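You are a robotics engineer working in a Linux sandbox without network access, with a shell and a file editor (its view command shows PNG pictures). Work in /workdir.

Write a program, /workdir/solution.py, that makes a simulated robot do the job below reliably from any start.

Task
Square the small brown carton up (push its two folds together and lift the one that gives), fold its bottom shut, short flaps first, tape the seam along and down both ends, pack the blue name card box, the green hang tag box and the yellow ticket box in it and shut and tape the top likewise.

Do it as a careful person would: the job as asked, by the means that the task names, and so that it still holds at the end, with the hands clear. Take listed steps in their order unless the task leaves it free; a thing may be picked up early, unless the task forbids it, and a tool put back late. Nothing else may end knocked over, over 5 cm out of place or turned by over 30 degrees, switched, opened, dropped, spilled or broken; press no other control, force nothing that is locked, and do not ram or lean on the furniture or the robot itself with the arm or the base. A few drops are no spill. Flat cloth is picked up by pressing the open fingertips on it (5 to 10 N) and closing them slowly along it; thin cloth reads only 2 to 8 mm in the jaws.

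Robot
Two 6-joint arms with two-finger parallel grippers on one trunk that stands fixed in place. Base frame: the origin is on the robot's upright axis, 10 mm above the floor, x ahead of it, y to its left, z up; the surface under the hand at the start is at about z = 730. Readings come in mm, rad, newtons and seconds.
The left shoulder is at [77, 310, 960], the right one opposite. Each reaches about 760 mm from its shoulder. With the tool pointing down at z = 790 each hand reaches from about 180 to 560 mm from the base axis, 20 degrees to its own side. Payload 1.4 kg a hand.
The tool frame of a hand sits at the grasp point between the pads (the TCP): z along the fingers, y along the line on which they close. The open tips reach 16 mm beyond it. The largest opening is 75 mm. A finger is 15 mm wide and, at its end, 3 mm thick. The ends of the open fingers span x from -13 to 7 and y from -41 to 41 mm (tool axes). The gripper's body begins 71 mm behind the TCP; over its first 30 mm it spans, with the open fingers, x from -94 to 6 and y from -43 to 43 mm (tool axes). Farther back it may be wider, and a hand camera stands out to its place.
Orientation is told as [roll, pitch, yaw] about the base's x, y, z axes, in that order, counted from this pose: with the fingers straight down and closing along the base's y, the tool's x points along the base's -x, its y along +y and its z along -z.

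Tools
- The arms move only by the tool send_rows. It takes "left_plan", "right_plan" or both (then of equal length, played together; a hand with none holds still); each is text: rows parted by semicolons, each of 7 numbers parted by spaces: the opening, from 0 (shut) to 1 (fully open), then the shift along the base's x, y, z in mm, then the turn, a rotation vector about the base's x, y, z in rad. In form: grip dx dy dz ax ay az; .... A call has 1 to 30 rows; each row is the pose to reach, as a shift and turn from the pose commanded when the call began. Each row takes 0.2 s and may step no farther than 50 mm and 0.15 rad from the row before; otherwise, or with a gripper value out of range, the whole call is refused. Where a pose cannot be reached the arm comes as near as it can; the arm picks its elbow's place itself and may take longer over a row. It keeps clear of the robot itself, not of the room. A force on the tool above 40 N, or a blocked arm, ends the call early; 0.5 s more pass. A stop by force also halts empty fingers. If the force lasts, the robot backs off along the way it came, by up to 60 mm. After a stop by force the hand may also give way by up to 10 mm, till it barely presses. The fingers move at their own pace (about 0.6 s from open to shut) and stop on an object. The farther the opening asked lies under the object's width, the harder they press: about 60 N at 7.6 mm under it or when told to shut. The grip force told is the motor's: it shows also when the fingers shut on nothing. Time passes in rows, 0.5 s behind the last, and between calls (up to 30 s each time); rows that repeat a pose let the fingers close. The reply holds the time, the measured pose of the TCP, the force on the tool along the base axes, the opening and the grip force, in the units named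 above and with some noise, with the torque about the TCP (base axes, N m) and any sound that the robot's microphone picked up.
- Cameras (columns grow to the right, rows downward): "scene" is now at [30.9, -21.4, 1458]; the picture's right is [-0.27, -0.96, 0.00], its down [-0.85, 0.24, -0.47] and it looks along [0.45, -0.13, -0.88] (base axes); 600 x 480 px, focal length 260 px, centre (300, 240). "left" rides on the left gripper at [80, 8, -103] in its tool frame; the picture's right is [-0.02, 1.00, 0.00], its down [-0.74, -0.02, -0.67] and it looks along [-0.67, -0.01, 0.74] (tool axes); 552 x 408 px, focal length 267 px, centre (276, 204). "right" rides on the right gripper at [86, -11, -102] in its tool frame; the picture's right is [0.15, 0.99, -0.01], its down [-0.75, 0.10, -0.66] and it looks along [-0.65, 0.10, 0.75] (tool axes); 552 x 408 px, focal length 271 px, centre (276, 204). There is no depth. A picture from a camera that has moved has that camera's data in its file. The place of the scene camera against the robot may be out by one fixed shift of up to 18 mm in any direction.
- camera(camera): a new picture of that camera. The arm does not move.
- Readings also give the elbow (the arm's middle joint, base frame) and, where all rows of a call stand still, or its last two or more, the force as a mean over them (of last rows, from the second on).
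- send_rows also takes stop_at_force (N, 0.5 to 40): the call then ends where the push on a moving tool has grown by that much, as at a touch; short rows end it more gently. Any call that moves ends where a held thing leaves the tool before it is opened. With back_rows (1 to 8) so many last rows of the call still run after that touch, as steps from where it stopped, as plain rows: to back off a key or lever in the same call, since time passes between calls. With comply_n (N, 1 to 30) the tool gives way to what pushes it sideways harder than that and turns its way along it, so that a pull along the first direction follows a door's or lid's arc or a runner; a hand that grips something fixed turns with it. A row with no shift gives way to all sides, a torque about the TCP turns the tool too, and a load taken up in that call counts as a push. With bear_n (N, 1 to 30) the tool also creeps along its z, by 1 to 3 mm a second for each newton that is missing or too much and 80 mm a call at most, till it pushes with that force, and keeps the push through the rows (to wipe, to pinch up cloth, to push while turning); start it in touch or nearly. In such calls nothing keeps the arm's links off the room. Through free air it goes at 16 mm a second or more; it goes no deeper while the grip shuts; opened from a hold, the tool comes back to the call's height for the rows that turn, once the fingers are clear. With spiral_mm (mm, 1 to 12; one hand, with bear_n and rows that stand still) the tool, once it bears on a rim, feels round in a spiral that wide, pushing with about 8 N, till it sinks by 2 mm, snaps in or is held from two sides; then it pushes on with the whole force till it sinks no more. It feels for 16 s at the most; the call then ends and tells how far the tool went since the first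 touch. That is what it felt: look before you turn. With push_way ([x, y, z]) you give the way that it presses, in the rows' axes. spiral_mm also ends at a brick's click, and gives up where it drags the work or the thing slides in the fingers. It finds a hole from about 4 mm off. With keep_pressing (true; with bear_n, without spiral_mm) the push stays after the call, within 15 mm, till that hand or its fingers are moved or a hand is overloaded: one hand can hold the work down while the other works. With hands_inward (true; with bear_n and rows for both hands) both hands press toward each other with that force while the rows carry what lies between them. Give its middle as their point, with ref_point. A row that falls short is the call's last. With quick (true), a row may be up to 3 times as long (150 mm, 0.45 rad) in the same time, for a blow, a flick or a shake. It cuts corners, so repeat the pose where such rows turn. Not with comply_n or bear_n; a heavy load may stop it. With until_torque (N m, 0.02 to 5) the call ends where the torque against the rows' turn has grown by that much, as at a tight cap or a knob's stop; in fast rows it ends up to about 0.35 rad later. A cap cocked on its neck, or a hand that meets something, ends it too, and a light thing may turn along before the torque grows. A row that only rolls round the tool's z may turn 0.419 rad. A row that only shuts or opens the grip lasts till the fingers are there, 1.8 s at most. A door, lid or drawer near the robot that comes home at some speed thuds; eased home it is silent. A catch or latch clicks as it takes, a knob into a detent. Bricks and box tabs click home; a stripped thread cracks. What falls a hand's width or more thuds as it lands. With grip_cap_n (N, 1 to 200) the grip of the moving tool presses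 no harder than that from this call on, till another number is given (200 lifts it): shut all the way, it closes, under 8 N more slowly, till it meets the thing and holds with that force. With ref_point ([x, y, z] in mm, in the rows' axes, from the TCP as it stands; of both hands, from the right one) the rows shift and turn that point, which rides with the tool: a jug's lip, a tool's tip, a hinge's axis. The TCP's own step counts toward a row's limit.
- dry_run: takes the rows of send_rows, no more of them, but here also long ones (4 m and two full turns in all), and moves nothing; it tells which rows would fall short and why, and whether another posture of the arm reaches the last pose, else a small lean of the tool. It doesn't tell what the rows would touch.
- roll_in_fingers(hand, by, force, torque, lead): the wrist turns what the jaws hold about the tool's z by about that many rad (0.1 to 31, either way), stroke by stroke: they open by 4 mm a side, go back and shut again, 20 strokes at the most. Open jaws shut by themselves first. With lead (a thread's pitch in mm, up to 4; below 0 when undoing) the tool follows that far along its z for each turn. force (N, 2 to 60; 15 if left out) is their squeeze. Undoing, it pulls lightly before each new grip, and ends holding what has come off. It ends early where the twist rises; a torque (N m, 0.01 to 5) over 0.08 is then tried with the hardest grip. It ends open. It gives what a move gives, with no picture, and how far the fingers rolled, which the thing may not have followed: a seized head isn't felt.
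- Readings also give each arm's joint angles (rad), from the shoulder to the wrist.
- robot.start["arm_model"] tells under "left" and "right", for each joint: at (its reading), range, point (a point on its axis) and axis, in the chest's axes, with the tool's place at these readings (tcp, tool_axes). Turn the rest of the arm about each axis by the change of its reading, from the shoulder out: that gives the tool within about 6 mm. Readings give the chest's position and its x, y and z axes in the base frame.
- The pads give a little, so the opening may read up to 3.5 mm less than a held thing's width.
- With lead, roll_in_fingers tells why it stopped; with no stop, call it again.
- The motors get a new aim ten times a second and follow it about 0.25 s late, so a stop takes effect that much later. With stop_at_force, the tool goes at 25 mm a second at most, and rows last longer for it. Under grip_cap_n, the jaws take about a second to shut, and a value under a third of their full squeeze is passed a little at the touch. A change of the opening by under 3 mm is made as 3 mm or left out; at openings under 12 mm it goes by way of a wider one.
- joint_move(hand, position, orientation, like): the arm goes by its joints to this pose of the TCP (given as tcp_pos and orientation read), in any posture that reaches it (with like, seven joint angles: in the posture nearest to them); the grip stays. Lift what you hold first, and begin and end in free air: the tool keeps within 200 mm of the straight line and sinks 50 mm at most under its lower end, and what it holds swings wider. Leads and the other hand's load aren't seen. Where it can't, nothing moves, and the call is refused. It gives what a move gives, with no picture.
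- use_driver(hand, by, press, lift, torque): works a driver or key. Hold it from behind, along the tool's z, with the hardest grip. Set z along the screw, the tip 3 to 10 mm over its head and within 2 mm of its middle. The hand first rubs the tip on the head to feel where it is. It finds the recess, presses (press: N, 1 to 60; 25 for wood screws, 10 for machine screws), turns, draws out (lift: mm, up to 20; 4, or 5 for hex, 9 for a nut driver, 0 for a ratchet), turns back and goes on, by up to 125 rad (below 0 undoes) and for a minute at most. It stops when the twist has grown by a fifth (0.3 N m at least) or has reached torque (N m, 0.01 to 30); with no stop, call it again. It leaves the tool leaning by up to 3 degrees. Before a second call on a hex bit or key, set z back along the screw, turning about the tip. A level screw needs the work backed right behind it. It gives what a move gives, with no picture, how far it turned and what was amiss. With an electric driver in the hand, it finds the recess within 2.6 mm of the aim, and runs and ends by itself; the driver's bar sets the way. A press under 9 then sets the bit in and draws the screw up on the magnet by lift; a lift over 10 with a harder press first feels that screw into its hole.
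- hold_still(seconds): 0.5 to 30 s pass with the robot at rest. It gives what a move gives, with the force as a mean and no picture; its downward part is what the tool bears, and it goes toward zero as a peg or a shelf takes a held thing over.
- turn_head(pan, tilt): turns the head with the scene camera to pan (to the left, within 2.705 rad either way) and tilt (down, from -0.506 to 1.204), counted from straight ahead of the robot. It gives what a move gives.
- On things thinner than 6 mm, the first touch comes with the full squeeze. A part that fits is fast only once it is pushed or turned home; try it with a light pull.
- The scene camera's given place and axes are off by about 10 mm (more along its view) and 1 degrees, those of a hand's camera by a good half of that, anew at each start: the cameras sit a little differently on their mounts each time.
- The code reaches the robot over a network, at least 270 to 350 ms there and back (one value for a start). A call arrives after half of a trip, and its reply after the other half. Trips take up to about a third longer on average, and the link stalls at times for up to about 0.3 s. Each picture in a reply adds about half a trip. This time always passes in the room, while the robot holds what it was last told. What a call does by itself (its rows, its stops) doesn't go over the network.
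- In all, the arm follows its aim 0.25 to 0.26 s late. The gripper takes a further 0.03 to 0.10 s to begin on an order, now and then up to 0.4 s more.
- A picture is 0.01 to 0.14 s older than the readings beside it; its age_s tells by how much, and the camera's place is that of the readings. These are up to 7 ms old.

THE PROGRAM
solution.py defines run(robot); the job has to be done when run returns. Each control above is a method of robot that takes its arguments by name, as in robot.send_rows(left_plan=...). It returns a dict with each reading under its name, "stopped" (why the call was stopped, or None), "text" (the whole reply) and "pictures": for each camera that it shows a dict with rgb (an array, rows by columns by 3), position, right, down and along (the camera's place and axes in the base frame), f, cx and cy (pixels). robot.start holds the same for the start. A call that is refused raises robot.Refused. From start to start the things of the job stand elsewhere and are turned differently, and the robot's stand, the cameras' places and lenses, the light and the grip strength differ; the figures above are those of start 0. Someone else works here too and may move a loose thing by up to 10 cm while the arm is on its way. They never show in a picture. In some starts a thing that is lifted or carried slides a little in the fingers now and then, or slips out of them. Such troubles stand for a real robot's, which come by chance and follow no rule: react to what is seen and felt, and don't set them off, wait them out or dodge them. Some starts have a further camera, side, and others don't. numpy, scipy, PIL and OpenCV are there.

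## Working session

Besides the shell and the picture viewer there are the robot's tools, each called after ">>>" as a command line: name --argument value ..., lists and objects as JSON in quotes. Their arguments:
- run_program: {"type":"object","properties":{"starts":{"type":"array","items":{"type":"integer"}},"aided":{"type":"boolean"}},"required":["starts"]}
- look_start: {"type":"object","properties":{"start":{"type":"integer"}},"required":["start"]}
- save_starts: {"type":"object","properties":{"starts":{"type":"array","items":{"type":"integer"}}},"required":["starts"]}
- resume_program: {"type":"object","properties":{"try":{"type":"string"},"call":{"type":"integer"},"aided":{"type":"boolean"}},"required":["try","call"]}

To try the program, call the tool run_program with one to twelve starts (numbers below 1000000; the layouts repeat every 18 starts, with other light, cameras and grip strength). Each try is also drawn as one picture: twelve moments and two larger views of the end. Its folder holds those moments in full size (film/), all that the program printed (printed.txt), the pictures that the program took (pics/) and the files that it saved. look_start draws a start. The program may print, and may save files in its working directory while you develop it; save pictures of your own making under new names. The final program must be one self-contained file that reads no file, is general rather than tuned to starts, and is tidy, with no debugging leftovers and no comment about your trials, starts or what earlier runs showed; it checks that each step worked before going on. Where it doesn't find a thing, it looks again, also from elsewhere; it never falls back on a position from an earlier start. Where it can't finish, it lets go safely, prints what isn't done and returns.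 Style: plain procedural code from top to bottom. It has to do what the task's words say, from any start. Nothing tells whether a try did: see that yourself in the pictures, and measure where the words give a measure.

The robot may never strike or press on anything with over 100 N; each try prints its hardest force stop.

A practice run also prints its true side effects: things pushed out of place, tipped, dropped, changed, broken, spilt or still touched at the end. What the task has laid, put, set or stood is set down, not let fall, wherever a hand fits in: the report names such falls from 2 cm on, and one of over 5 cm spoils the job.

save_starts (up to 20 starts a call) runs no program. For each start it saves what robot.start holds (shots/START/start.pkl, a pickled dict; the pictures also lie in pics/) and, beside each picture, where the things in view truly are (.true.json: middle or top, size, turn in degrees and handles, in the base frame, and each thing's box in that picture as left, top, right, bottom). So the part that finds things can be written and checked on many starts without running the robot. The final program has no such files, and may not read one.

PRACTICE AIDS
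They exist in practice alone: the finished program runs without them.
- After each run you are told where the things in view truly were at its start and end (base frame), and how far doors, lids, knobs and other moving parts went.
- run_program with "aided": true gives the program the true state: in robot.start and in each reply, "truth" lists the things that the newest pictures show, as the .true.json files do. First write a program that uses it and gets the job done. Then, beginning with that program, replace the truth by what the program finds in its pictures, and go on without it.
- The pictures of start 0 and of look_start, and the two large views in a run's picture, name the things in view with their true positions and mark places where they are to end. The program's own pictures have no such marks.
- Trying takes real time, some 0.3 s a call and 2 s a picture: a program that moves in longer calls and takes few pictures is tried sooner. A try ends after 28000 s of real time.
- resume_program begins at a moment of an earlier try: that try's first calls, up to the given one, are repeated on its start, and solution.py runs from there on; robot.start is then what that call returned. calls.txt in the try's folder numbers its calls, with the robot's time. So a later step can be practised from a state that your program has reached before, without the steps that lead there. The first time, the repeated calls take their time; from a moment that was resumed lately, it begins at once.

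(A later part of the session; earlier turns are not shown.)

>>> run_program --starts '[156,157,158,159,160,161,162,163,165,169,171,172]'

```text
start 156: the program ran to its end; ended at 1701 s after 693 calls; force stops 0; side effects: none; picture: runs/115_start156/film.png
truly, at the start (base frame, mm): blue name card box middle [439.0, -74.0, 749.0], turned 99.0 degrees; small brown carton inside top [398.0, -257.0, 806.0], turned -97.0 degrees; green hang tag box middle [573.0, 32.0, 749.0], turned -12.0 degrees; yellow ticket box middle [445.0, 60.0, 749.0], turned 146.0 degrees; small brown carton left bottom flap middle [365.0, -213.0, 740.0], turned to 0.0 degrees (shut 90.0, open 0.0); small brown carton front bottom flap middle [356.0, -252.0, 734.0], turned to 0.0 degrees (shut 90.0, open 0.0); small brown carton left wall middle [442.0, -223.0, 740.0], turned to 2.0 degrees (shut 90.0, open 0.0); small brown carton back bottom flap middle [339.0, -391.0, 743.0], turned to 0.0 degrees (shut 90.0, open 0.0); small brown carton back wall middle [419.0, -401.0, 743.0], turned to 178.0 degrees (shut 90.0, open 0.0); small brown carton left top flap middle [519.0, -232.0, 740.0], turned to 0.0 degrees (shut 90.0, open 0.0); small brown carton front top flap middle [517.0, -273.0, 734.0], turned to 0.0 degrees (shut 90.0, open 0.0); small brown carton back top flap middle [500.0, -411.0, 743.0], turned to 0.0 degrees (shut 90.0, open 0.0); purple sample pad middle [402.0, 792.0, 748.0], turned -94.0 degrees; pad rest middle [443.0, 789.0, 739.0], turned -94.0 degrees; green sample pad middle [485.0, 786.0, 748.0], turned -94.0 degrees; leaflet middle [703.0, -302.0, 865.0], turned -92.0 degrees
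truly, at the end (base frame, mm): small brown carton middle [428.0, 108.0, 780.0], turned -5.0 degrees; blue name card box middle [427.0, 76.0, 756.0], turned 176.0 degrees; small brown carton inside top [422.0, 37.0, 740.0], turned -5.0 degrees; green hang tag box middle [421.0, 4.0, 756.0], turned -4.0 degrees; yellow ticket box middle [423.0, 23.0, 788.0], turned -95.0 degrees; red tape gun middle [367.0, -608.0, 761.0], turned 34.0 degrees; pink sample pad middle [319.0, 799.0, 748.0], turned -94.0 degrees
truly, parts that move: small brown carton left bottom flap turns from 90 (shut) to 0 (open) degrees: 0 at the start, 0 to 157.8 on the way, 89.8 at the end; small brown carton front bottom flap turns from 90 (shut) to 0 (open) degrees: 0 at the start, -2.3 to 90.3 on the way, 90 at the end; small brown carton left wall turns from 90 (shut) to 0 (open) degrees: 2 at the start, 2 to 135 on the way, 88 at the end; small brown carton back bottom flap turns from 90 (shut) to 0 (open) degrees: 0 at the start, -2.3 to 90.4 on the way, 90 at the end; small brown carton back wall turns from 90 (shut) to 0 (open) degrees: 178 at the start, 45 to 178 on the way, 92 at the end; small brown carton left top flap turns from 90 (shut) to 0 (open) degrees: 0 at the start, -1.6 to 155.1 on the way, 90.2 at the end; small brown carton front top flap turns from 90 (shut) to 0 (open) degrees: 0 at the start, -1.3 to 90.4 on the way, 90.3 at the end; small brown carton back top flap turns from 90 (shut) to 0 (open) degrees: 0 at the start, -2.3 to 90.4 on the way, 90.4 at the end
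The carton is packed, and taped at the bottom and the top.

start 157: the program ran to its end; ended at 1703 s after 658 calls; force stops 0; side effects: none; picture: runs/115_start157/film.png
truly, at the start (base frame, mm): small brown carton middle [268.0, -211.0, 742.0], turned -65.0 degrees; blue name card box middle [500.0, -56.0, 756.0], turned -17.0 degrees; small brown carton inside top [232.0, -228.0, 814.0], turned -65.0 degrees; green hang tag box middle [214.0, 105.0, 756.0], turned -149.0 degrees; yellow ticket box middle [347.0, 18.0, 756.0], turned -123.0 degrees; small brown carton back top flap middle [401.0, -303.0, 751.0], turned to 0.0 degrees (shut 90.0, open 0.0); small brown carton back wall middle [328.0, -338.0, 751.0], turned to 178.0 degrees (shut 90.0, open 0.0); small brown carton front top flap middle [342.0, -177.0, 742.0], turned to 0.0 degrees (shut 90.0, open 0.0); small brown carton left top flap middle [321.0, -142.0, 749.0], turned to 0.0 degrees (shut 90.0, open 0.0); small brown carton left wall middle [251.0, -175.0, 749.0], turned to 2.0 degrees (shut 90.0, open 0.0); small brown carton back bottom flap middle [254.0, -372.0, 751.0], turned to 0.0 degrees (shut 90.0, open 0.0); small brown carton front bottom flap middle [194.0, -246.0, 742.0], turned to 0.0 degrees (shut 90.0, open 0.0); small brown carton left bottom flap middle [181.0, -208.0, 749.0], turned to 0.0 degrees (shut 90.0, open 0.0); leaflet middle [696.0, -351.0, 873.0], turned -93.0 degrees; red tape gun middle [385.0, -640.0, 770.0], turned 32.0 degrees
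truly, at the end (base frame, mm): small brown carton middle [454.0, 115.0, 788.0], turned -8.0 degrees; blue name card box middle [456.0, 80.0, 764.0], turned -9.0 degrees; small brown carton inside top [444.0, 44.0, 748.0], turned -8.0 degrees; green hang tag box middle [440.0, 10.0, 764.0], turned 171.0 degrees; yellow ticket box middle [444.0, 38.0, 795.0], turned 82.0 degrees; red tape gun middle [383.0, -638.0, 770.0], turned 32.0 degrees
truly, parts that move: small brown carton back top flap turns from 90 (shut) to 0 (open) degrees: 0 at the start, -2.2 to 90.4 on the way, 90.3 at the end; small brown carton back wall turns from 90 (shut) to 0 (open) degrees: 178 at the start, 45 to 178 on the way, 91.6 at the end; small brown carton front top flap turns from 90 (shut) to 0 (open) degrees: 0 at the start, -1.4 to 90.4 on the way, 90.4 at the end; small brown carton left top flap turns from 90 (shut) to 0 (open) degrees: 0 at the start, -1.9 to 156.4 on the way, 90 at the end; small brown carton left wall turns from 90 (shut) to 0 (open) degrees: 2 at the start, 2 to 135 on the way, 88.4 at the end; small brown carton back bottom flap turns from 90 (shut) to 0 (open) degrees: 0 at the start, -5 to 90.4 on the way, 90 at the end; small brown carton front bottom flap turns from 90 (shut) to 0 (open) degrees: 0 at the start, -4.5 to 90.4 on the way, 90 at the end; small brown carton left bottom flap turns from 90 (shut) to 0 (open) degrees: 0 at the start, 0 to 159.4 on the way, 89.7 at the end
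The carton is packed, and taped at the bottom and the top.

start 158: the program ran to its end; ended at 1735 s after 662 calls; force stops 0; side effects: none; picture: runs/115_start158/film.png
truly, at the start (base frame, mm): blue name card box middle [530.0, -48.0, 767.0], turned 75.0 degrees; small brown carton inside top [495.0, -238.0, 822.0], turned -115.0 degrees; green hang tag box middle [654.0, 31.0, 767.0], turned -136.0 degrees; yellow ticket box middle [401.0, 11.0, 767.0], turned 100.0 degrees; small brown carton front bottom flap middle [458.0, -220.0, 750.0], turned to 0.0 degrees (shut 90.0, open 0.0); small brown carton back bottom flap middle [399.0, -348.0, 759.0], turned to 0.0 degrees (shut 90.0, open 0.0); small brown carton left bottom flap middle [478.0, -186.0, 756.0], turned to 0.0 degrees (shut 90.0, open 0.0); small brown carton back wall middle [473.0, -381.0, 759.0], turned to 178.0 degrees (shut 90.0, open 0.0); small brown carton left wall middle [548.0, -218.0, 756.0], turned to 2.0 degrees (shut 90.0, open 0.0); small brown carton front top flap middle [605.0, -288.0, 750.0], turned to 0.0 degrees (shut 90.0, open 0.0); small brown carton back top flap middle [547.0, -415.0, 759.0], turned to 0.0 degrees (shut 90.0, open 0.0); small brown carton left top flap middle [619.0, -250.0, 756.0], turned to 0.0 degrees (shut 90.0, open 0.0)
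truly, at the end (base frame, mm): small brown carton middle [448.0, 116.0, 796.0], turned -5.0 degrees; blue name card box middle [443.0, 86.0, 774.0], turned 176.0 degrees; small brown carton inside top [442.0, 44.0, 756.0], turned -5.0 degrees; green hang tag box middle [434.0, 13.0, 772.0], turned 177.0 degrees; yellow ticket box middle [443.0, 29.0, 810.0], turned -94.0 degrees
truly, parts that move: small brown carton front bottom flap turns from 90 (shut) to 0 (open) degrees: 0 at the start, -2.8 to 90.3 on the way, 90 at the end; small brown carton back bottom flap turns from 90 (shut) to 0 (open) degrees: 0 at the start, -2.9 to 90.4 on the way, 90 at the end; small brown carton left bottom flap turns from 90 (shut) to 0 (open) degrees: 0 at the start, 0 to 159.4 on the way, 89.7 at the end; small brown carton back wall turns from 90 (shut) to 0 (open) degrees: 178 at the start, 45 to 178 on the way, 91.8 at the end; small brown carton left wall turns from 90 (shut) to 0 (open) degrees: 2 at the start, 2 to 135 on the way, 88.2 at the end; small brown carton front top flap turns from 90 (shut) to 0 (open) degrees: 0 at the start, -0.7 to 90.4 on the way, 90.4 at the end; small brown carton back top flap turns from 90 (shut) to 0 (open) degrees: 0 at the start, -1.7 to 90.3 on the way, 90.3 at the end; small brown carton left top flap turns from 90 (shut) to 0 (open) degrees: 0 at the start, -1.8 to 154.9 on the way, 90.1 at the end
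The carton is packed, and taped at the bottom and the top.

start 159: the program ran to its end; ended at 1780 s after 697 calls; force stops 0; side effects: none; picture: runs/115_start159/film.png
truly, at the start (base frame, mm): small brown carton middle [428.0, -238.0, 743.0], turned -18.0 degrees; blue name card box middle [346.0, 56.0, 758.0], turned 31.0 degrees; small brown carton inside top [417.0, -276.0, 815.0], turned -18.0 degrees; green hang tag box middle [474.0, -10.0, 758.0], turned -110.0 degrees; yellow ticket box middle [631.0, -115.0, 758.0], turned 129.0 degrees; small brown carton left wall middle [390.0, -226.0, 749.0], turned to 2.0 degrees (shut 90.0, open 0.0); small brown carton left bottom flap middle [367.0, -300.0, 749.0], turned to 0.0 degrees (shut 90.0, open 0.0); small brown carton left top flap middle [413.0, -152.0, 749.0], turned to 0.0 degrees (shut 90.0, open 0.0); small brown carton front bottom flap middle [404.0, -316.0, 743.0], turned to 0.0 degrees (shut 90.0, open 0.0); small brown carton front top flap middle [453.0, -160.0, 743.0], turned to 0.0 degrees (shut 90.0, open 0.0); small brown carton back wall middle [562.0, -280.0, 752.0], turned to 178.0 degrees (shut 90.0, open 0.0); small brown carton back bottom flap middle [537.0, -358.0, 752.0], turned to 0.0 degrees (shut 90.0, open 0.0); small brown carton back top flap middle [586.0, -203.0, 752.0], turned to 0.0 degrees (shut 90.0, open 0.0); small brown carton right top flap middle [623.0, -218.0, 745.0], turned to -0.0 degrees (shut 90.0, open 0.0)
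truly, at the end (base frame, mm): small brown carton middle [452.0, 119.0, 789.0], turned -8.0 degrees; blue name card box middle [450.0, 88.0, 765.0], turned 172.0 degrees; small brown carton inside top [443.0, 48.0, 749.0], turned -8.0 degrees; green hang tag box middle [438.0, 15.0, 765.0], turned -8.0 degrees; yellow ticket box middle [441.0, 38.0, 799.0], turned -98.0 degrees; red tape gun middle [440.0, -614.0, 770.0], turned -28.0 degrees
truly, parts that move: small brown carton left wall turns from 90 (shut) to 0 (open) degrees: 2 at the start, 2 to 135 on the way, 88.1 at the end; small brown carton left bottom flap turns from 90 (shut) to 0 (open) degrees: 0 at the start, 0 to 159.9 on the way, 89.7 at the end; small brown carton left top flap turns from 90 (shut) to 0 (open) degrees: 0 at the start, -1.9 to 154.9 on the way, 90 at the end; small brown carton front bottom flap turns from 90 (shut) to 0 (open) degrees: 0 at the start, -5.2 to 90.3 on the way, 90 at the end; small brown carton front top flap turns from 90 (shut) to 0 (open) degrees: 0 at the start, -2 to 90.4 on the way, 90.4 at the end; small brown carton back wall turns from 90 (shut) to 0 (open) degrees: 178 at the start, 45 to 178 on the way, 91.9 at the end; small brown carton back bottom flap turns from 90 (shut) to 0 (open) degrees: 0 at the start, -5 to 90.4 on the way, 90.2 at the end; small brown carton back top flap turns from 90 (shut) to 0 (open) degrees: 0 at the start, -1.9 to 90.3 on the way, 90.3 at the end
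The carton is packed, and taped at the bottom and the top.

start 160: the program ran to its end; ended at 1779 s after 699 calls; force stops 0; side effects: none; picture: runs/115_start160/film.png
truly, at the start (base frame, mm): small brown carton middle [424.0, -162.0, 750.0], turned -85.0 degrees; blue name card box middle [404.0, 37.0, 764.0], turned -4.0 degrees; small brown carton inside top [385.0, -165.0, 821.0], turned -85.0 degrees; green hang tag box middle [636.0, 88.0, 764.0], turned 57.0 degrees; yellow ticket box middle [509.0, 126.0, 764.0], turned 92.0 degrees; small brown carton left bottom flap middle [344.0, -129.0, 756.0], turned to 0.0 degrees (shut 90.0, open 0.0); small brown carton front bottom flap middle [343.0, -169.0, 750.0], turned to 0.0 degrees (shut 90.0, open 0.0); small brown carton left wall middle [421.0, -122.0, 756.0], turned to 2.0 degrees (shut 90.0, open 0.0); small brown carton back bottom flap middle [356.0, -308.0, 758.0], turned to 0.0 degrees (shut 90.0, open 0.0); small brown carton back wall middle [437.0, -301.0, 758.0], turned to 178.0 degrees (shut 90.0, open 0.0); small brown carton left top flap middle [498.0, -115.0, 756.0], turned to 0.0 degrees (shut 90.0, open 0.0); small brown carton front top flap middle [505.0, -155.0, 750.0], turned to 0.0 degrees (shut 90.0, open 0.0); small brown carton back top flap middle [518.0, -294.0, 758.0], turned to 0.0 degrees (shut 90.0, open 0.0)
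truly, at the end (base frame, mm): small brown carton middle [442.0, 121.0, 795.0], turned -6.0 degrees; blue name card box middle [441.0, 89.0, 771.0], turned -6.0 degrees; small brown carton inside top [435.0, 49.0, 756.0], turned -6.0 degrees; green hang tag box middle [433.0, 16.0, 771.0], turned -6.0 degrees; yellow ticket box middle [436.0, 37.0, 803.0], turned -95.0 degrees
truly, parts that move: small brown carton left bottom flap turns from 90 (shut) to 0 (open) degrees: 0 at the start, 0 to 159.1 on the way, 89.7 at the end; small brown carton front bottom flap turns from 90 (shut) to 0 (open) degrees: 0 at the start, -3.9 to 90.3 on the way, 90 at the end; small brown carton left wall turns from 90 (shut) to 0 (open) degrees: 2 at the start, 2 to 135 on the way, 88.1 at the end; small brown carton back bottom flap turns from 90 (shut) to 0 (open) degrees: 0 at the start, -4 to 90.4 on the way, 90 at the end; small brown carton back wall turns from 90 (shut) to 0 (open) degrees: 178 at the start, 45 to 178 on the way, 91.9 at the end; small brown carton left top flap turns from 90 (shut) to 0 (open) degrees: 0 at the start, -1.8 to 155.3 on the way, 90 at the end; small brown carton front top flap turns from 90 (shut) to 0 (open) degrees: 0 at the start, -1.2 to 90.4 on the way, 90.4 at the end; small brown carton back top flap turns from 90 (shut) to 0 (open) degrees: 0 at the start, -2 to 90.3 on the way, 90.3 at the end
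The carton is packed, and taped at the bottom and the top.

start 161: the program ran to its end; ended at 1722 s after 665 calls; force stops 0; side effects: none; picture: runs/115_start161/film.png
truly, at the start (base frame, mm): small brown carton middle [407.0, -169.0, 738.0], turned -98.0 degrees; blue name card box middle [386.0, 140.0, 753.0], turned 155.0 degrees; small brown carton inside top [368.0, -164.0, 810.0], turned -98.0 degrees; green hang tag box middle [501.0, 28.0, 753.0], turned -119.0 degrees; yellow ticket box middle [602.0, 83.0, 753.0], turned 127.0 degrees; small brown carton left bottom flap middle [336.0, -118.0, 744.0], turned to 0.0 degrees (shut 90.0, open 0.0); small brown carton front bottom flap middle [326.0, -157.0, 738.0], turned to 0.0 degrees (shut 90.0, open 0.0); small brown carton left wall middle [413.0, -130.0, 744.0], turned to 2.0 degrees (shut 90.0, open 0.0); small brown carton back bottom flap middle [306.0, -296.0, 747.0], turned to 0.0 degrees (shut 90.0, open 0.0); small brown carton back wall middle [386.0, -308.0, 747.0], turned to 178.0 degrees (shut 90.0, open 0.0); small brown carton left top flap middle [489.0, -141.0, 744.0], turned to 0.0 degrees (shut 90.0, open 0.0); small brown carton front top flap middle [487.0, -181.0, 738.0], turned to 0.0 degrees (shut 90.0, open 0.0); small brown carton back top flap middle [467.0, -320.0, 747.0], turned to 0.0 degrees (shut 90.0, open 0.0)
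truly, at the end (base frame, mm): small brown carton middle [435.0, 116.0, 783.0], turned -5.0 degrees; blue name card box middle [433.0, 84.0, 760.0], turned 175.0 degrees; small brown carton inside top [429.0, 44.0, 744.0], turned -5.0 degrees; green hang tag box middle [428.0, 10.0, 760.0], turned -6.0 degrees; yellow ticket box middle [428.0, 33.0, 792.0], turned -95.0 degrees; red tape gun middle [472.0, -586.0, 765.0], turned 48.0 degrees
truly, parts that move: small brown carton left bottom flap turns from 90 (shut) to 0 (open) degrees: 0 at the start, 0 to 159.7 on the way, 89.7 at the end; small brown carton front bottom flap turns from 90 (shut) to 0 (open) degrees: 0 at the start, -3.9 to 90.3 on the way, 90 at the end; small brown carton left wall turns from 90 (shut) to 0 (open) degrees: 2 at the start, 2 to 135 on the way, 88.7 at the end; small brown carton back bottom flap turns from 90 (shut) to 0 (open) degrees: 0 at the start, -3.7 to 90.4 on the way, 90 at the end; small brown carton back wall turns from 90 (shut) to 0 (open) degrees: 178 at the start, 45 to 178 on the way, 91.3 at the end; small brown carton left top flap turns from 90 (shut) to 0 (open) degrees: 0 at the start, -2 to 155.8 on the way, 90.1 at the end; small brown carton front top flap turns from 90 (shut) to 0 (open) degrees: 0 at the start, 0 to 90.4 on the way, 90.3 at the end; small brown carton back top flap turns from 90 (shut) to 0 (open) degrees: 0 at the start, -2.3 to 90.4 on the way, 90.3 at the end
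The carton is packed, and taped at the bottom and the top.

start 162: the program ran to its end; ended at 1603 s after 632 calls; force stops 0; side effects: none; picture: runs/115_start162/film.png
truly, at the start (base frame, mm): small brown carton middle [400.0, -184.0, 732.0], turned -114.0 degrees; blue name card box middle [371.0, 41.0, 749.0], turned -133.0 degrees; small brown carton inside top [364.0, -168.0, 804.0], turned -114.0 degrees; green hang tag box middle [456.0, 264.0, 749.0], turned -3.0 degrees; yellow ticket box middle [503.0, 59.0, 749.0], turned 29.0 degrees; small brown carton left bottom flap middle [345.0, -116.0, 738.0], turned to 0.0 degrees (shut 90.0, open 0.0); small brown carton front bottom flap middle [326.0, -151.0, 732.0], turned to 0.0 degrees (shut 90.0, open 0.0); small brown carton left wall middle [416.0, -147.0, 738.0], turned to 2.0 degrees (shut 90.0, open 0.0); small brown carton back bottom flap middle [270.0, -280.0, 741.0], turned to 0.0 degrees (shut 90.0, open 0.0); small brown carton back wall middle [345.0, -312.0, 741.0], turned to 178.0 degrees (shut 90.0, open 0.0); small brown carton left top flap middle [487.0, -178.0, 738.0], turned to 0.0 degrees (shut 90.0, open 0.0); small brown carton front top flap middle [475.0, -216.0, 732.0], turned to 0.0 degrees (shut 90.0, open 0.0); small brown carton back top flap middle [419.0, -345.0, 741.0], turned to 0.0 degrees (shut 90.0, open 0.0); leaflet middle [718.0, -192.0, 863.0], turned -102.0 degrees
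truly, at the end (base frame, mm): small brown carton middle [449.0, 159.0, 777.0], turned -5.0 degrees; blue name card box middle [443.0, 128.0, 756.0], turned -4.0 degrees; green hang tag box middle [436.0, 55.0, 756.0], turned -6.0 degrees; yellow ticket box middle [443.0, 75.0, 792.0], turned 85.0 degrees; red tape gun middle [549.0, -561.0, 759.0], turned -7.0 degrees
truly, parts that move: small brown carton left bottom flap turns from 90 (shut) to 0 (open) degrees: 0 at the start, 0 to 158.6 on the way, 89.8 at the end; small brown carton front bottom flap turns from 90 (shut) to 0 (open) degrees: 0 at the start, -2.8 to 90.4 on the way, 90 at the end; small brown carton left wall turns from 90 (shut) to 0 (open) degrees: 2 at the start, 2 to 135 on the way, 88.7 at the end; small brown carton back bottom flap turns from 90 (shut) to 0 (open) degrees: 0 at the start, -2.4 to 90.4 on the way, 90 at the end; small brown carton back wall turns from 90 (shut) to 0 (open) degrees: 178 at the start, 45 to 178 on the way, 91.3 at the end; small brown carton left top flap turns from 90 (shut) to 0 (open) degrees: 0 at the start, -2.1 to 155.1 on the way, 90.2 at the end; small brown carton front top flap turns from 90 (shut) to 0 (open) degrees: 0 at the start, -1.9 to 90.4 on the way, 90.4 at the end; small brown carton back top flap turns from 90 (shut) to 0 (open) degrees: 0 at the start, -2.2 to 90.4 on the way, 90.3 at the end
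The carton is packed, and taped at the bottom and the top.

start 163: the program ran to its end; ended at 1650 s after 650 calls; force stops 0; side effects: none; picture: runs/115_start163/film.png
truly, at the start (base frame, mm): small brown carton middle [417.0, -110.0, 733.0], turned -74.0 degrees; blue name card box middle [674.0, 186.0, 747.0], turned -142.0 degrees; small brown carton inside top [379.0, -122.0, 805.0], turned -74.0 degrees; green hang tag box middle [417.0, 88.0, 747.0], turned -115.0 degrees; yellow ticket box middle [682.0, 11.0, 747.0], turned 146.0 degrees; small brown carton left bottom flap middle [331.0, -94.0, 740.0], turned to 0.0 degrees (shut 90.0, open 0.0); small brown carton front bottom flap middle [339.0, -134.0, 733.0], turned to 0.0 degrees (shut 90.0, open 0.0); small brown carton left wall middle [405.0, -72.0, 740.0], turned to 2.0 degrees (shut 90.0, open 0.0); small brown carton back bottom flap middle [378.0, -268.0, 742.0], turned to 0.0 degrees (shut 90.0, open 0.0); small brown carton back wall middle [456.0, -245.0, 742.0], turned to 178.0 degrees (shut 90.0, open 0.0); small brown carton left top flap middle [480.0, -50.0, 740.0], turned to 0.0 degrees (shut 90.0, open 0.0); small brown carton front top flap middle [495.0, -87.0, 733.0], turned to 0.0 degrees (shut 90.0, open 0.0); small brown carton back top flap middle [534.0, -222.0, 742.0], turned to 0.0 degrees (shut 90.0, open 0.0)
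truly, at the end (base frame, mm): small brown carton middle [466.0, 138.0, 779.0], turned -13.0 degrees; blue name card box middle [461.0, 105.0, 755.0], turned 168.0 degrees; green hang tag box middle [455.0, 39.0, 753.0], turned -12.0 degrees; yellow ticket box middle [443.0, 61.0, 786.0], turned -104.0 degrees
truly, parts that move: small brown carton left bottom flap turns from 90 (shut) to 0 (open) degrees: 0 at the start, 0 to 158.9 on the way, 89.7 at the end; small brown carton front bottom flap turns from 90 (shut) to 0 (open) degrees: 0 at the start, -3 to 90.3 on the way, 90 at the end; small brown carton left wall turns from 90 (shut) to 0 (open) degrees: 2 at the start, 2 to 135 on the way, 89.1 at the end; small brown carton back bottom flap turns from 90 (shut) to 0 (open) degrees: 0 at the start, -3 to 90.4 on the way, 90 at the end; small brown carton back wall turns from 90 (shut) to 0 (open) degrees: 178 at the start, 45 to 178 on the way, 90.9 at the end; small brown carton left top flap turns from 90 (shut) to 0 (open) degrees: 0 at the start, -1.8 to 156.2 on the way, 90.1 at the end; small brown carton front top flap turns from 90 (shut) to 0 (open) degrees: 0 at the start, 0 to 90.4 on the way, 90.4 at the end; small brown carton back top flap turns from 90 (shut) to 0 (open) degrees: 0 at the start, -1.5 to 90.3 on the way, 90.3 at the end
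The carton is packed, and taped at the bottom and the top.

start 165: the program ran to its end; ended at 1783 s after 699 calls; force stops 0; side effects: none; picture: runs/115_start165/film.png
truly, at the start (base frame, mm): small brown carton middle [438.0, -60.0, 740.0], turned 18.0 degrees; blue name card box middle [524.0, 152.0, 756.0], turned 93.0 degrees; small brown carton inside top [450.0, -98.0, 812.0], turned 18.0 degrees; green hang tag box middle [353.0, 124.0, 756.0], turned 104.0 degrees; yellow ticket box middle [678.0, 163.0, 756.0], turned -123.0 degrees; small brown carton left wall middle [400.0, -73.0, 747.0], turned to 2.0 degrees (shut 90.0, open 0.0); small brown carton left top flap middle [376.0, 1.0, 747.0], turned to 0.0 degrees (shut 90.0, open 0.0); small brown carton left bottom flap middle [424.0, -146.0, 747.0], turned to 0.0 degrees (shut 90.0, open 0.0); small brown carton front top flap middle [413.0, 17.0, 740.0], turned to 0.0 degrees (shut 90.0, open 0.0); small brown carton front bottom flap middle [463.0, -138.0, 740.0], turned to 0.0 degrees (shut 90.0, open 0.0); small brown carton back wall middle [571.0, -17.0, 749.0], turned to 178.0 degrees (shut 90.0, open 0.0); small brown carton back top flap middle [546.0, 60.0, 749.0], turned to 0.0 degrees (shut 90.0, open 0.0); small brown carton back bottom flap middle [596.0, -95.0, 749.0], turned to 0.0 degrees (shut 90.0, open 0.0)
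truly, at the end (base frame, mm): small brown carton middle [454.0, 133.0, 786.0], turned -7.0 degrees; blue name card box middle [450.0, 102.0, 763.0], turned -7.0 degrees; small brown carton inside top [446.0, 61.0, 746.0], turned -7.0 degrees; green hang tag box middle [439.0, 30.0, 763.0], turned 174.0 degrees; yellow ticket box middle [446.0, 48.0, 798.0], turned -97.0 degrees; red tape gun middle [579.0, -464.0, 767.0], turned -24.0 degrees
truly, parts that move: small brown carton left wall turns from 90 (shut) to 0 (open) degrees: 2 at the start, 2 to 135 on the way, 89.1 at the end; small brown carton left top flap turns from 90 (shut) to 0 (open) degrees: 0 at the start, -1.5 to 155.1 on the way, 90.1 at the end; small brown carton left bottom flap turns from 90 (shut) to 0 (open) degrees: 0 at the start, 0 to 156.2 on the way, 89.7 at the end; small brown carton front top flap turns from 90 (shut) to 0 (open) degrees: 0 at the start, -1 to 90.4 on the way, 90.4 at the end; small brown carton front bottom flap turns from 90 (shut) to 0 (open) degrees: 0 at the start, -2.7 to 90.3 on the way, 90.2 at the end; small brown carton back wall turns from 90 (shut) to 0 (open) degrees: 178 at the start, 45 to 178 on the way, 90.9 at the end; small brown carton back top flap turns from 90 (shut) to 0 (open) degrees: 0 at the start, -2.1 to 90.4 on the way, 90.3 at the end; small brown carton back bottom flap turns from 90 (shut) to 0 (open) degrees: 0 at the start, -2.7 to 90.4 on the way, 90.2 at the end
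The carton is packed, and taped at the bottom and the top.

start 169: the program ran to its end; ended at 1673 s after 656 calls; force stops 0; side effects: none; picture: runs/115_start169/film.png
truly, at the start (base frame, mm): small brown carton middle [532.0, -206.0, 751.0], turned -102.0 degrees; blue name card box middle [475.0, 6.0, 766.0], turned 175.0 degrees; small brown carton inside top [493.0, -198.0, 823.0], turned -102.0 degrees; green hang tag box middle [491.0, 162.0, 766.0], turned -11.0 degrees; yellow ticket box middle [642.0, 138.0, 766.0], turned -136.0 degrees; small brown carton front bottom flap middle [452.0, -189.0, 751.0], turned to 0.0 degrees (shut 90.0, open 0.0); small brown carton left bottom flap middle [464.0, -151.0, 758.0], turned to 0.0 degrees (shut 90.0, open 0.0); small brown carton back bottom flap middle [424.0, -327.0, 760.0], turned to 0.0 degrees (shut 90.0, open 0.0); small brown carton left wall middle [540.0, -166.0, 758.0], turned to 2.0 degrees (shut 90.0, open 0.0); small brown carton back wall middle [504.0, -343.0, 760.0], turned to 178.0 degrees (shut 90.0, open 0.0); small brown carton left top flap middle [616.0, -182.0, 758.0], turned to 0.0 degrees (shut 90.0, open 0.0); small brown carton front top flap middle [612.0, -222.0, 751.0], turned to 0.0 degrees (shut 90.0, open 0.0); small brown carton back top flap middle [584.0, -359.0, 760.0], turned to 0.0 degrees (shut 90.0, open 0.0)
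truly, at the end (base frame, mm): small brown carton middle [440.0, 131.0, 797.0], turned -3.0 degrees; blue name card box middle [441.0, 96.0, 773.0], turned 176.0 degrees; small brown carton inside top [436.0, 59.0, 757.0], turned -3.0 degrees; green hang tag box middle [438.0, 26.0, 773.0], turned -4.0 degrees; yellow ticket box middle [568.0, 215.0, 766.0], turned -135.0 degrees; red tape gun middle [536.0, -597.0, 779.0], turned -6.0 degrees
truly, parts that move: small brown carton front bottom flap turns from 90 (shut) to 0 (open) degrees: 0 at the start, -4.1 to 90.4 on the way, 90 at the end; small brown carton left bottom flap turns from 90 (shut) to 0 (open) degrees: 0 at the start, 0 to 158.5 on the way, 89.7 at the end; small brown carton back bottom flap turns from 90 (shut) to 0 (open) degrees: 0 at the start, -4.2 to 90.4 on the way, 90.1 at the end; small brown carton left wall turns from 90 (shut) to 0 (open) degrees: 2 at the start, 2 to 135 on the way, 87.9 at the end; small brown carton back wall turns from 90 (shut) to 0 (open) degrees: 178 at the start, 45 to 178 on the way, 92.1 at the end; small brown carton left top flap turns from 90 (shut) to 0 (open) degrees: 0 at the start, -2.1 to 154.7 on the way, 90.1 at the end; small brown carton front top flap turns from 90 (shut) to 0 (open) degrees: 0 at the start, -2.4 to 90.4 on the way, 90.4 at the end; small brown carton back top flap turns from 90 (shut) to 0 (open) degrees: 0 at the start, -2.1 to 90.3 on the way, 90.3 at the end
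The carton is packed, and taped at the bottom and the top.

start 171: the program ran to its end; ended at 1859 s after 726 calls; force stops 0; side effects: none; picture: runs/115_start171/film.png
truly, at the start (base frame, mm): blue name card box middle [612.0, -72.0, 754.0], turned -65.0 degrees; small brown carton inside top [341.0, -234.0, 809.0], turned -93.0 degrees; green hang tag box middle [375.0, -29.0, 754.0], turned -94.0 degrees; yellow ticket box middle [490.0, -11.0, 754.0], turned -97.0 degrees; small brown carton left bottom flap middle [306.0, -192.0, 744.0], turned to 0.0 degrees (shut 90.0, open 0.0); small brown carton front bottom flap middle [300.0, -232.0, 737.0], turned to 0.0 degrees (shut 90.0, open 0.0); small brown carton left wall middle [383.0, -196.0, 744.0], turned to 2.0 degrees (shut 90.0, open 0.0); small brown carton back bottom flap middle [292.0, -371.0, 746.0], turned to 0.0 degrees (shut 90.0, open 0.0); small brown carton left top flap middle [460.0, -200.0, 744.0], turned to 0.0 degrees (shut 90.0, open 0.0); small brown carton back wall middle [373.0, -376.0, 746.0], turned to 178.0 degrees (shut 90.0, open 0.0); small brown carton front top flap middle [462.0, -240.0, 737.0], turned to 0.0 degrees (shut 90.0, open 0.0); small brown carton back top flap middle [454.0, -380.0, 746.0], turned to 0.0 degrees (shut 90.0, open 0.0)
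truly, at the end (base frame, mm): small brown carton middle [450.0, 120.0, 783.0], turned -4.0 degrees; blue name card box middle [444.0, 90.0, 761.0], turned -3.0 degrees; small brown carton inside top [445.0, 48.0, 743.0], turned -4.0 degrees; green hang tag box middle [438.0, 16.0, 759.0], turned -4.0 degrees; yellow ticket box middle [445.0, 38.0, 797.0], turned 86.0 degrees
truly, parts that move: small brown carton left bottom flap turns from 90 (shut) to 0 (open) degrees: 0 at the start, 0 to 158.3 on the way, 89.8 at the end; small brown carton front bottom flap turns from 90 (shut) to 0 (open) degrees: 0 at the start, -4.3 to 90.3 on the way, 90 at the end; small brown carton left wall turns from 90 (shut) to 0 (open) degrees: 2 at the start, 2 to 135 on the way, 87.9 at the end; small brown carton back bottom flap turns from 90 (shut) to 0 (open) degrees: 0 at the start, -4.4 to 90.4 on the way, 90 at the end; small brown carton left top flap turns from 90 (shut) to 0 (open) degrees: 0 at the start, -1.9 to 154.4 on the way, 90 at the end; small brown carton back wall turns from 90 (shut) to 0 (open) degrees: 178 at the start, 45 to 178 on the way, 92.1 at the end; small brown carton front top flap turns from 90 (shut) to 0 (open) degrees: 0 at the start, -2.4 to 90.4 on the way, 90.4 at the end; small brown carton back top flap turns from 90 (shut) to 0 (open) degrees: 0 at the start, -2 to 90.3 on the way, 90.3 at the end
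The carton is packed, and taped at the bottom and the top.

start 172: the program ran to its end; ended at 1735 s after 673 calls; force stops 0; side effects: none; picture: runs/115_start172/film.png
truly, at the start (base frame, mm): blue name card box middle [427.0, 174.0, 753.0], turned -113.0 degrees; small brown carton inside top [425.0, -19.0, 808.0], turned 164.0 degrees; green hang tag box middle [230.0, 212.0, 753.0], turned 32.0 degrees; yellow ticket box middle [344.0, 302.0, 753.0], turned -26.0 degrees; small brown carton back wall middle [280.0, -19.0, 745.0], turned to 178.0 degrees (shut 90.0, open 0.0); small brown carton back top flap middle [258.0, -98.0, 745.0], turned to 0.0 degrees (shut 90.0, open 0.0); small brown carton back bottom flap middle [302.0, 59.0, 745.0], turned to 0.0 degrees (shut 90.0, open 0.0); small brown carton front top flap middle [393.0, -135.0, 737.0], turned to 0.0 degrees (shut 90.0, open 0.0); small brown carton front bottom flap middle [437.0, 21.0, 737.0], turned to 0.0 degrees (shut 90.0, open 0.0); small brown carton left wall middle [453.0, -68.0, 743.0], turned to 2.0 degrees (shut 90.0, open 0.0); small brown carton left top flap middle [433.0, -142.0, 743.0], turned to 0.0 degrees (shut 90.0, open 0.0); small brown carton left bottom flap middle [474.0, 7.0, 743.0], turned to 0.0 degrees (shut 90.0, open 0.0); leaflet middle [693.0, 11.0, 868.0], turned -83.0 degrees
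truly, at the end (base frame, mm): small brown carton middle [444.0, 4.0, 782.0], turned -27.0 degrees; blue name card box middle [429.0, -25.0, 760.0], turned -26.0 degrees; green hang tag box middle [394.0, -88.0, 759.0], turned -27.0 degrees; yellow ticket box middle [405.0, -75.0, 796.0], turned 63.0 degrees; red tape gun middle [457.0, -444.0, 764.0], turned -60.0 degrees
truly, parts that move: small brown carton back wall turns from 90 (shut) to 0 (open) degrees: 178 at the start, 45 to 178 on the way, 90.7 at the end; small brown carton back top flap turns from 90 (shut) to 0 (open) degrees: 0 at the start, -1.9 to 90.4 on the way, 90.3 at the end; small brown carton back bottom flap turns from 90 (shut) to 0 (open) degrees: 0 at the start, -4.4 to 90.4 on the way, 90 at the end; small brown carton front top flap turns from 90 (shut) to 0 (open) degrees: 0 at the start, -2.9 to 90.3 on the way, 90.3 at the end; small brown carton front bottom flap turns from 90 (shut) to 0 (open) degrees: 0 at the start, -4.5 to 90.4 on the way, 90 at the end; small brown carton left wall turns from 90 (shut) to 0 (open) degrees: 2 at the start, 2 to 135 on the way, 89.3 at the end; small brown carton left top flap turns from 90 (shut) to 0 (open) degrees: 0 at the start, -1.8 to 155.9 on the way, 90 at the end; small brown carton left bottom flap turns from 90 (shut) to 0 (open) degrees: 0 at the start, 0 to 158.8 on the way, 89.7 at the end
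The carton is packed, and taped at the bottom and the top.
```

```bash
cd /workdir; cat src/j_pack.py src/e_boxes.py; sed -n '/^def box_at/,/^def redness/p' src/c_sight.py
```

```text
# ---------------------------------------------------------------- packing

# Two boxes lie lengthwise along the long walls and the third across them, all in the middle: so the short flaps
# can still be folded past level.
FLOOR = 2 * BOARD


def way_in(number, foot):
    """The goals by which a box, with its foot at this point of the tool, goes from above the carton to its place."""
    ahead = heading(wrap(S.carton.yaw + np.pi / 2, np.pi))
    wall = (WIDTH - S.now["left_width"]) / 2
    if number == 2:
        stops = [(-12, up, 0) for up in (195, 140, 100, BOX_SIZE[2] + 20, BOX_SIZE[2] - 2)]
    else:
        stops = [(side * aside, up, side * tilt) for side in [(1, -1)[number]]
                 for aside, up, tilt in ((0, 195, 0), (0, 140, 0), (0, 100, 0), (wall, 50, 14), (wall, 4, 14))]
    goals, body = [], np.array([0, 0, -90.0])
    for aside, up, tilt in stops:
        R = tool_axes(np.sin(tilt * DEG) * ahead - np.cos(tilt * DEG) * Z, -ahead if number == 2 else cross(Z, ahead))
        place = S.carton.place + aside * ahead + (S.table + FLOOR + up) * Z + R @ (body - foot)
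        swung = [aim(place + R_ @ (foot - body), R_, point=foot)
                 for swing in range(0, 1 + int(up / 6), 3) for R_ in [turn(-swing * DEG * ahead) @ R]]
        goals.append(max(swung, key=lambda goal: min(5 * DEG, reach_margin("left", [goal]))))
    return goals


def pack_box(number, name):
    box, point = S.things[name][0], np.array([-22.0 * (number == 2), 0, 31])
    plan = easiest("left", ([aim(np.r_[box.middle[:2], S.table + up], tool_axes(-Z, side * box.R[:, 0]), OPEN, point=point)
                             for up in (70, 0)] for side in (1, -1)), name)
    if not lies_flat(box) or ease("left", plan, obstacles(name)) < 4:
        return move_box(name)
    if not take_box(name, plan[1]):
        return
    foot = S.arm["left"].load[1] * [1, 0, 1] + box.half[2] * Z
    over, *inside, put = way_in(number, foot)
    travel(25, left=over)
    check_carton()
    settle("left", within=2)
    if not carries("left"):
        return
    move(10, left=inside)
    settle("left", within=1.5)
    move(6, left=put)
    unload("left")
    opening = S.now["left_width"] + 9
    move(8, left=[put] + [changed(goal, opening=opening) for goal in (put, put, put, *inside[::-1], over)])


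def seen_inside(views, name):
    mouth = block(S.carton.place + (S.table + 160) * Z, turn(S.carton.yaw * Z), [LENGTH - 20, WIDTH - 20, 0])
    return max(np.vdot(silhouette(view, [mouth]), BOX_COLOURS[name](colours(view.rgb))) for view in views) > 150


def pack(name):
    for attempt in range(10):
        if name not in S.things and seen_inside(inspect_carton("left"), name):
            return
        bring_carton(S.folding, TOP_UP, 2)
        if rests_on_table(name):
            pack_box(list(BOX_COLOURS).index(name), name)
    raise Failed(f"the {name} does not get into the carton")

# ---------------------------------------------------------------- handling the boxes

BOX_GRIP, BOX_WEIGHT = 20, 1.8


def box_grasps(box):
    """Ways to take a box across its width: by its middle and upright first."""
    return [aim(np.r_[box.middle[:2], S.table + 19] + along * side, tool_axes(np.sin(tilt) * side - np.cos(tilt) * Z, side),
                OPEN, point=np.array([0, 0, 6.0]))
            for along in (0, 20, -20) for tilt in np.array([0, -10, 10, -20, 20, -30, 30, -40]) * DEG
            for side in (box.R[:, 0], -box.R[:, 0])]


def carried_to(goal, solid, middle, R):
    """The goal that goes along when the solid is put at this middle with these axes."""
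    change = R @ solid.R.T
    return changed(goal, place=middle + change @ (goal.place - solid.middle), R=change @ goal.R)


def lies_flat(box):
    return box.half[2] < box.half[1]


def drag_box(name, spot):
    """With the fingertips on top of a box, drags it some way toward the spot, or lays it flat if it is on edge."""
    box, solids = S.things[name][0], obstacles(name)

    def cost(shift):
        swept = rim(box) + np.multiply.outer([0.35, 0.7, 1], shift)[:, None]
        room = min(inland(swept[-1]).min() + 15, *(distances(swept, solid).min() for solid in solids))
        return np.linalg.norm(box.middle + shift - spot.middle) - 4 * min(room, 20) - min(room, 45)

    shift = min((length * heading(angle * DEG) for length in (50, 80, 115) for angle in range(0, 360, 15)), key=cost)
    shift = shift if lies_flat(box) else 50 * box.R[:, 1]
    way = unit(shift)

    def plan_for(tilt, aside, angle, side):
        """The fingertips grip only up to a tilt of about 45 degrees, so far out they touch the nearer end."""
        toward, (along, across, _) = heading(angle * DEG), box.R.T
        nearer = (tilt > 35) * (box.half[0] - 22) * (toward @ along) * along
        top = box.middle + box.half[2] * Z - (box.half[1] - 16) * (way @ across) * across - nearer
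        R = tool_axes(np.sin(tilt * DEG) * toward - np.cos(tilt * DEG) * Z, side * toward) @ turn(aside * DEG * X)
        return [aim(top + step, R, 0 if aside else 20) for step in (30 * Z, NONE, shift / 2, shift)]

    def merit(choice):
        hand, (tilt, aside), angle, side = choice
        plan = plan_for(tilt, aside, angle, side)
        margin = reach_margin(hand, plan) / DEG
        room = room_along(hand, plan + [changed(plan[-1], 30 * Z, opening=OPEN)], solids) if margin > 0 else -20
        return min(margin, 3) + min(margin, 15) / 8 + min(room, 22) / 3 - max(tilt - 35, 0) / 3 - abs(aside) / 40

    leans = [(tilt, 0) for tilt in (15, 25, 35, 38, 40, 42, 44)] + [(tilt, aside) for tilt in (0, 20) for aside in (-18, 18)]
    hand, lean, angle, side = max(product(HANDS, leans, range(0, 360, 15), (-1, 1)), key=merit)
    above, touch, _, end = plan_for(*lean, angle, side)
    park(other(hand))
    travel(**{hand: above})
    settle(hand, within=2)
    move(8, **{hand: [touch, changed(touch, push=-9 * Z), changed(end, push=3 * way - 9 * Z), end, changed(end, 30 * Z)]})
    S.things[name] = [block(box.middle + shift, box.R, 2 * box.half)]
    park("right")


def sweep_box(name):
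    """Pushes a box off what it has fallen on, with the fingertips passing just over a box that lies flat."""
    place, solids = np.r_[S.things[name][0].middle[:2], S.table], obstacles(name)

    def room(way):
        landing = place + 110 * way
        return min(inland(landing), 560 - np.linalg.norm(landing[:2] - [60, 300]), *(distances(landing, solid) for solid in solids))

    leans = [(way, tool_axes(0.4 * far * unit(place * [1, 1, 0] - [60, 300, 0]) - Z, side * way))
             for way in sorted(map(heading, np.arange(0, 360, 20) * DEG), key=room, reverse=True) for far in (0, 1) for side in (1, -1)]
    start, *stroke = easiest("left", ([aim(place + along * way + up * Z, R, 40)
                                       for along, up in ((-90, 110), (-90, 43), (0, 43), (65, 43), (55, 110))]
                                      for way, R in leans), *BOX_COLOURS)
    travel(left=start)
    move(10, left=stroke)


def rests_on_table(name):
    """Measures a box. One that has been carried and now fits no place on the table is swept down."""
    if look_over(name) or name not in S.lifted:
        return True
    S.lifted.remove(name)
    sweep_box(name)
    return False


def take_box(name, grasp):
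    """Lifts the box and tells whether the hand has it."""
    known = S.things[name][0]
    travel(left=changed(grasp, 70 * Z))
    if not still_there(name):
        return False
    box = S.things.pop(name)[0]
    S.lifted.add(name)
    grasp = changed(grasp, (box.middle - known.middle) * [1, 1, 0])
    move(12, left=changed(grasp, 40 * Z))
    settle("left", within=1.5)
    move(8, left=grasp)
    return take_up("left", BOX_GRIP, (45, 68), BOX_WEIGHT, box.middle, corners(box), np.zeros(8))


def free_place(name):
    """The nearest place for a box that is out of the way. The box to be packed next gets one where it can be taken upright."""
    box, shoulder = S.things[name][0], np.array([60, 300, S.table + 15])
    first = next(name for name in BOX_COLOURS if name in S.things)
    places = np.c_[MAP[::4, ::4].reshape(-1, 2), np.full(MAP[::4, ::4, 0].size, shoulder[2])]
    radius = np.linalg.norm(places - shoulder, axis=1)
    ends = places + np.array([-22, 22])[:, None, None] * (places - shoulder) / radius[:, None]
    solids = obstacles(name) if name == first else obstacles(name) + [free_place(first)]
    room = np.min([distances(ends, solid) - 72 for solid in solids]
                  + [distances(ends, solid) - 42 for solid in S.zone] + [inland(ends) - 48], axis=(0, 1))
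    room = np.min([room, radius - 270, 450 - radius if name == first else (520 - radius) / 6, places[:, 0] - 290], axis=0)
    best = np.argmin(np.linalg.norm(places - box.middle, axis=1) - 20 * np.minimum(room, 0))
    spot = block(np.r_[places[best, :2], box.middle[2]], turn(bearing(places[best] - shoulder) * Z), 2 * box.half)
    spot.cramped = room[best] < -5
    return spot


def move_box(name):
    """Puts a box in a free place, or draws it nearer if it is out of reach."""
    box, spot = S.things[name][0], free_place(name)
    plans = [[changed(g, 70 * Z), g, changed(put, 70 * Z), put] for g in box_grasps(box) for half in (0, np.pi)
             for put in [carried_to(g, box, spot.middle, spot.R @ turn(half * Z))]]
    _, grasp, _, put = plan = easiest("left", plans, name)
    if not lies_flat(box) or ease("left", plan, obstacles(*BOX_COLOURS)) < 5:
        return drag_box(name, spot)
    if take_box(name, grasp):
        set_down("left", put)
        S.things[name] = [spot]


def clear_boxes():
    """Moves the boxes out of the zone in which the carton is handled, and to where they are easy to take."""
    def urgency(name):
        box, spot = S.things[name][0], free_place(name)
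        if np.linalg.norm(spot.middle - box.middle) < 25:
            return 0
        if box.middle[0] < 270 or min(distances(rim(box), solid).min() for solid in S.zone) < 0:
            return 2
        return int(np.linalg.norm(box.middle[:2] - [60, 300]) > 545 and not spot.cramped)

    for attempt in range(16):
        name = max(BOX_COLOURS, key=lambda name: (urgency(name), S.things[name][0].middle[1]))
        if not urgency(name):
            return
        if rests_on_table(name):
            move_box(name)
        look_round(*BOX_COLOURS)
def box_at(values):
    return block([values[0], values[1], S.table + values[5] / 2], turn(values[2] * Z), values[3:])


def lid_colour(top, name):
    """Where the map has this box's colour, on the table and within the arms' reach."""
    return top.seen & BOX_COLOURS[name](top) & S.maybe_table & (np.linalg.norm(MAP - [60, 200], axis=2) < 780)


def spot_box(view, name):
    """Roughly where the view has this box, which may be partly hidden: x, y and turn."""
    top = top_view(view, S.table + 28)
    colour = lid_colour(top, name)
    lid, label = patch(-50, 50, -30, 30), patch(-38, 38, -19, 19)
    white = top.seen & (np.abs(top.red) < 0.1) & (np.abs(top.blue) < 0.2) & ~is_table(top)
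    bare = ndimage.binary_opening(is_table(top), iterations=2)
    score, middle, yaw = best_place([(colour + 0.4 * ~top.seen, lambda x, y: lid(x, y) & ~label(x, y), 60),
                                     (np.where(colour | white, 1, 0.4) - 1.4 * bare, lid, 60)],
                                    np.arange(0, 180, 6) * DEG,
                                    S.maybe_table & (ndimage.uniform_filter(1.0 * colour, 33) > 0.04))
    return np.r_[middle[:2], yaw] if score > 0.46 else None


def refit_box(views, values, radii, size=BOX_SIZE):
    return fit(views, lambda v: [box_at(v)], np.r_[values[:3], size], np.r_[15, 15, 0.15, size / 19], radii, unlike_table)


def fit_tumbled_box(view, name):
    """Fits a box that may stand on any face. If it is on edge, its y points away from the coloured lid."""
    top = top_view(view, S.table + 35)
    amount = ndimage.gaussian_filter(1.0 * lid_colour(top, name), 8)
    if amount.max() < 0.15:
        return None, 0
    place = MAP[np.unravel_index(amount.argmax(), amount.shape)]
    values, share = max((refit_box([view], np.r_[place, yaw * DEG], (30, 22, 16, 10, 6, 4, 3, 2), BOX_SIZE[order])
                         for order in ([0, 1, 2], [0, 2, 1], [1, 2, 0]) for yaw in range(0, 180, 20)),
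                        key=lambda found: found[1])
    box = box_at(values)
    halves = box.middle + np.array([[[x, y, box.half[2]] for x in range(-20, 21, 5)] for y in (-9, 9)]) @ box.R.T
    values[2] += np.pi * BOX_COLOURS[name](colours(sample(view.rgb, project(view, halves)))).sum(1).argmax()
    return values, share


# ---------------------------------------------------------------- the tape gun
# Gun axes: x from the handle to the roller, z along the roller. It lies on its side plate, z up.
# Its values are x, y, turn, and how far it has rolled over in a fall.

GUN_HEIGHT = 29.0
ON_RIM, UPSIDE_DOWN = (np.pi / 2, -np.pi / 2), np.pi
HANDLE = block([-89.5, -17, 0], np.eye(3), [124, 22, 28])
ROLL, ROLL_RADIUS, HUB_RADIUS, TAPE_WIDTH = np.array([38.0, 9, 0]), 53.0, 37.5, 48.0
ROLLER, ROLLER_RADIUS = np.array([141.5, -50.5, 0]), 12.0


def redness(view):
```

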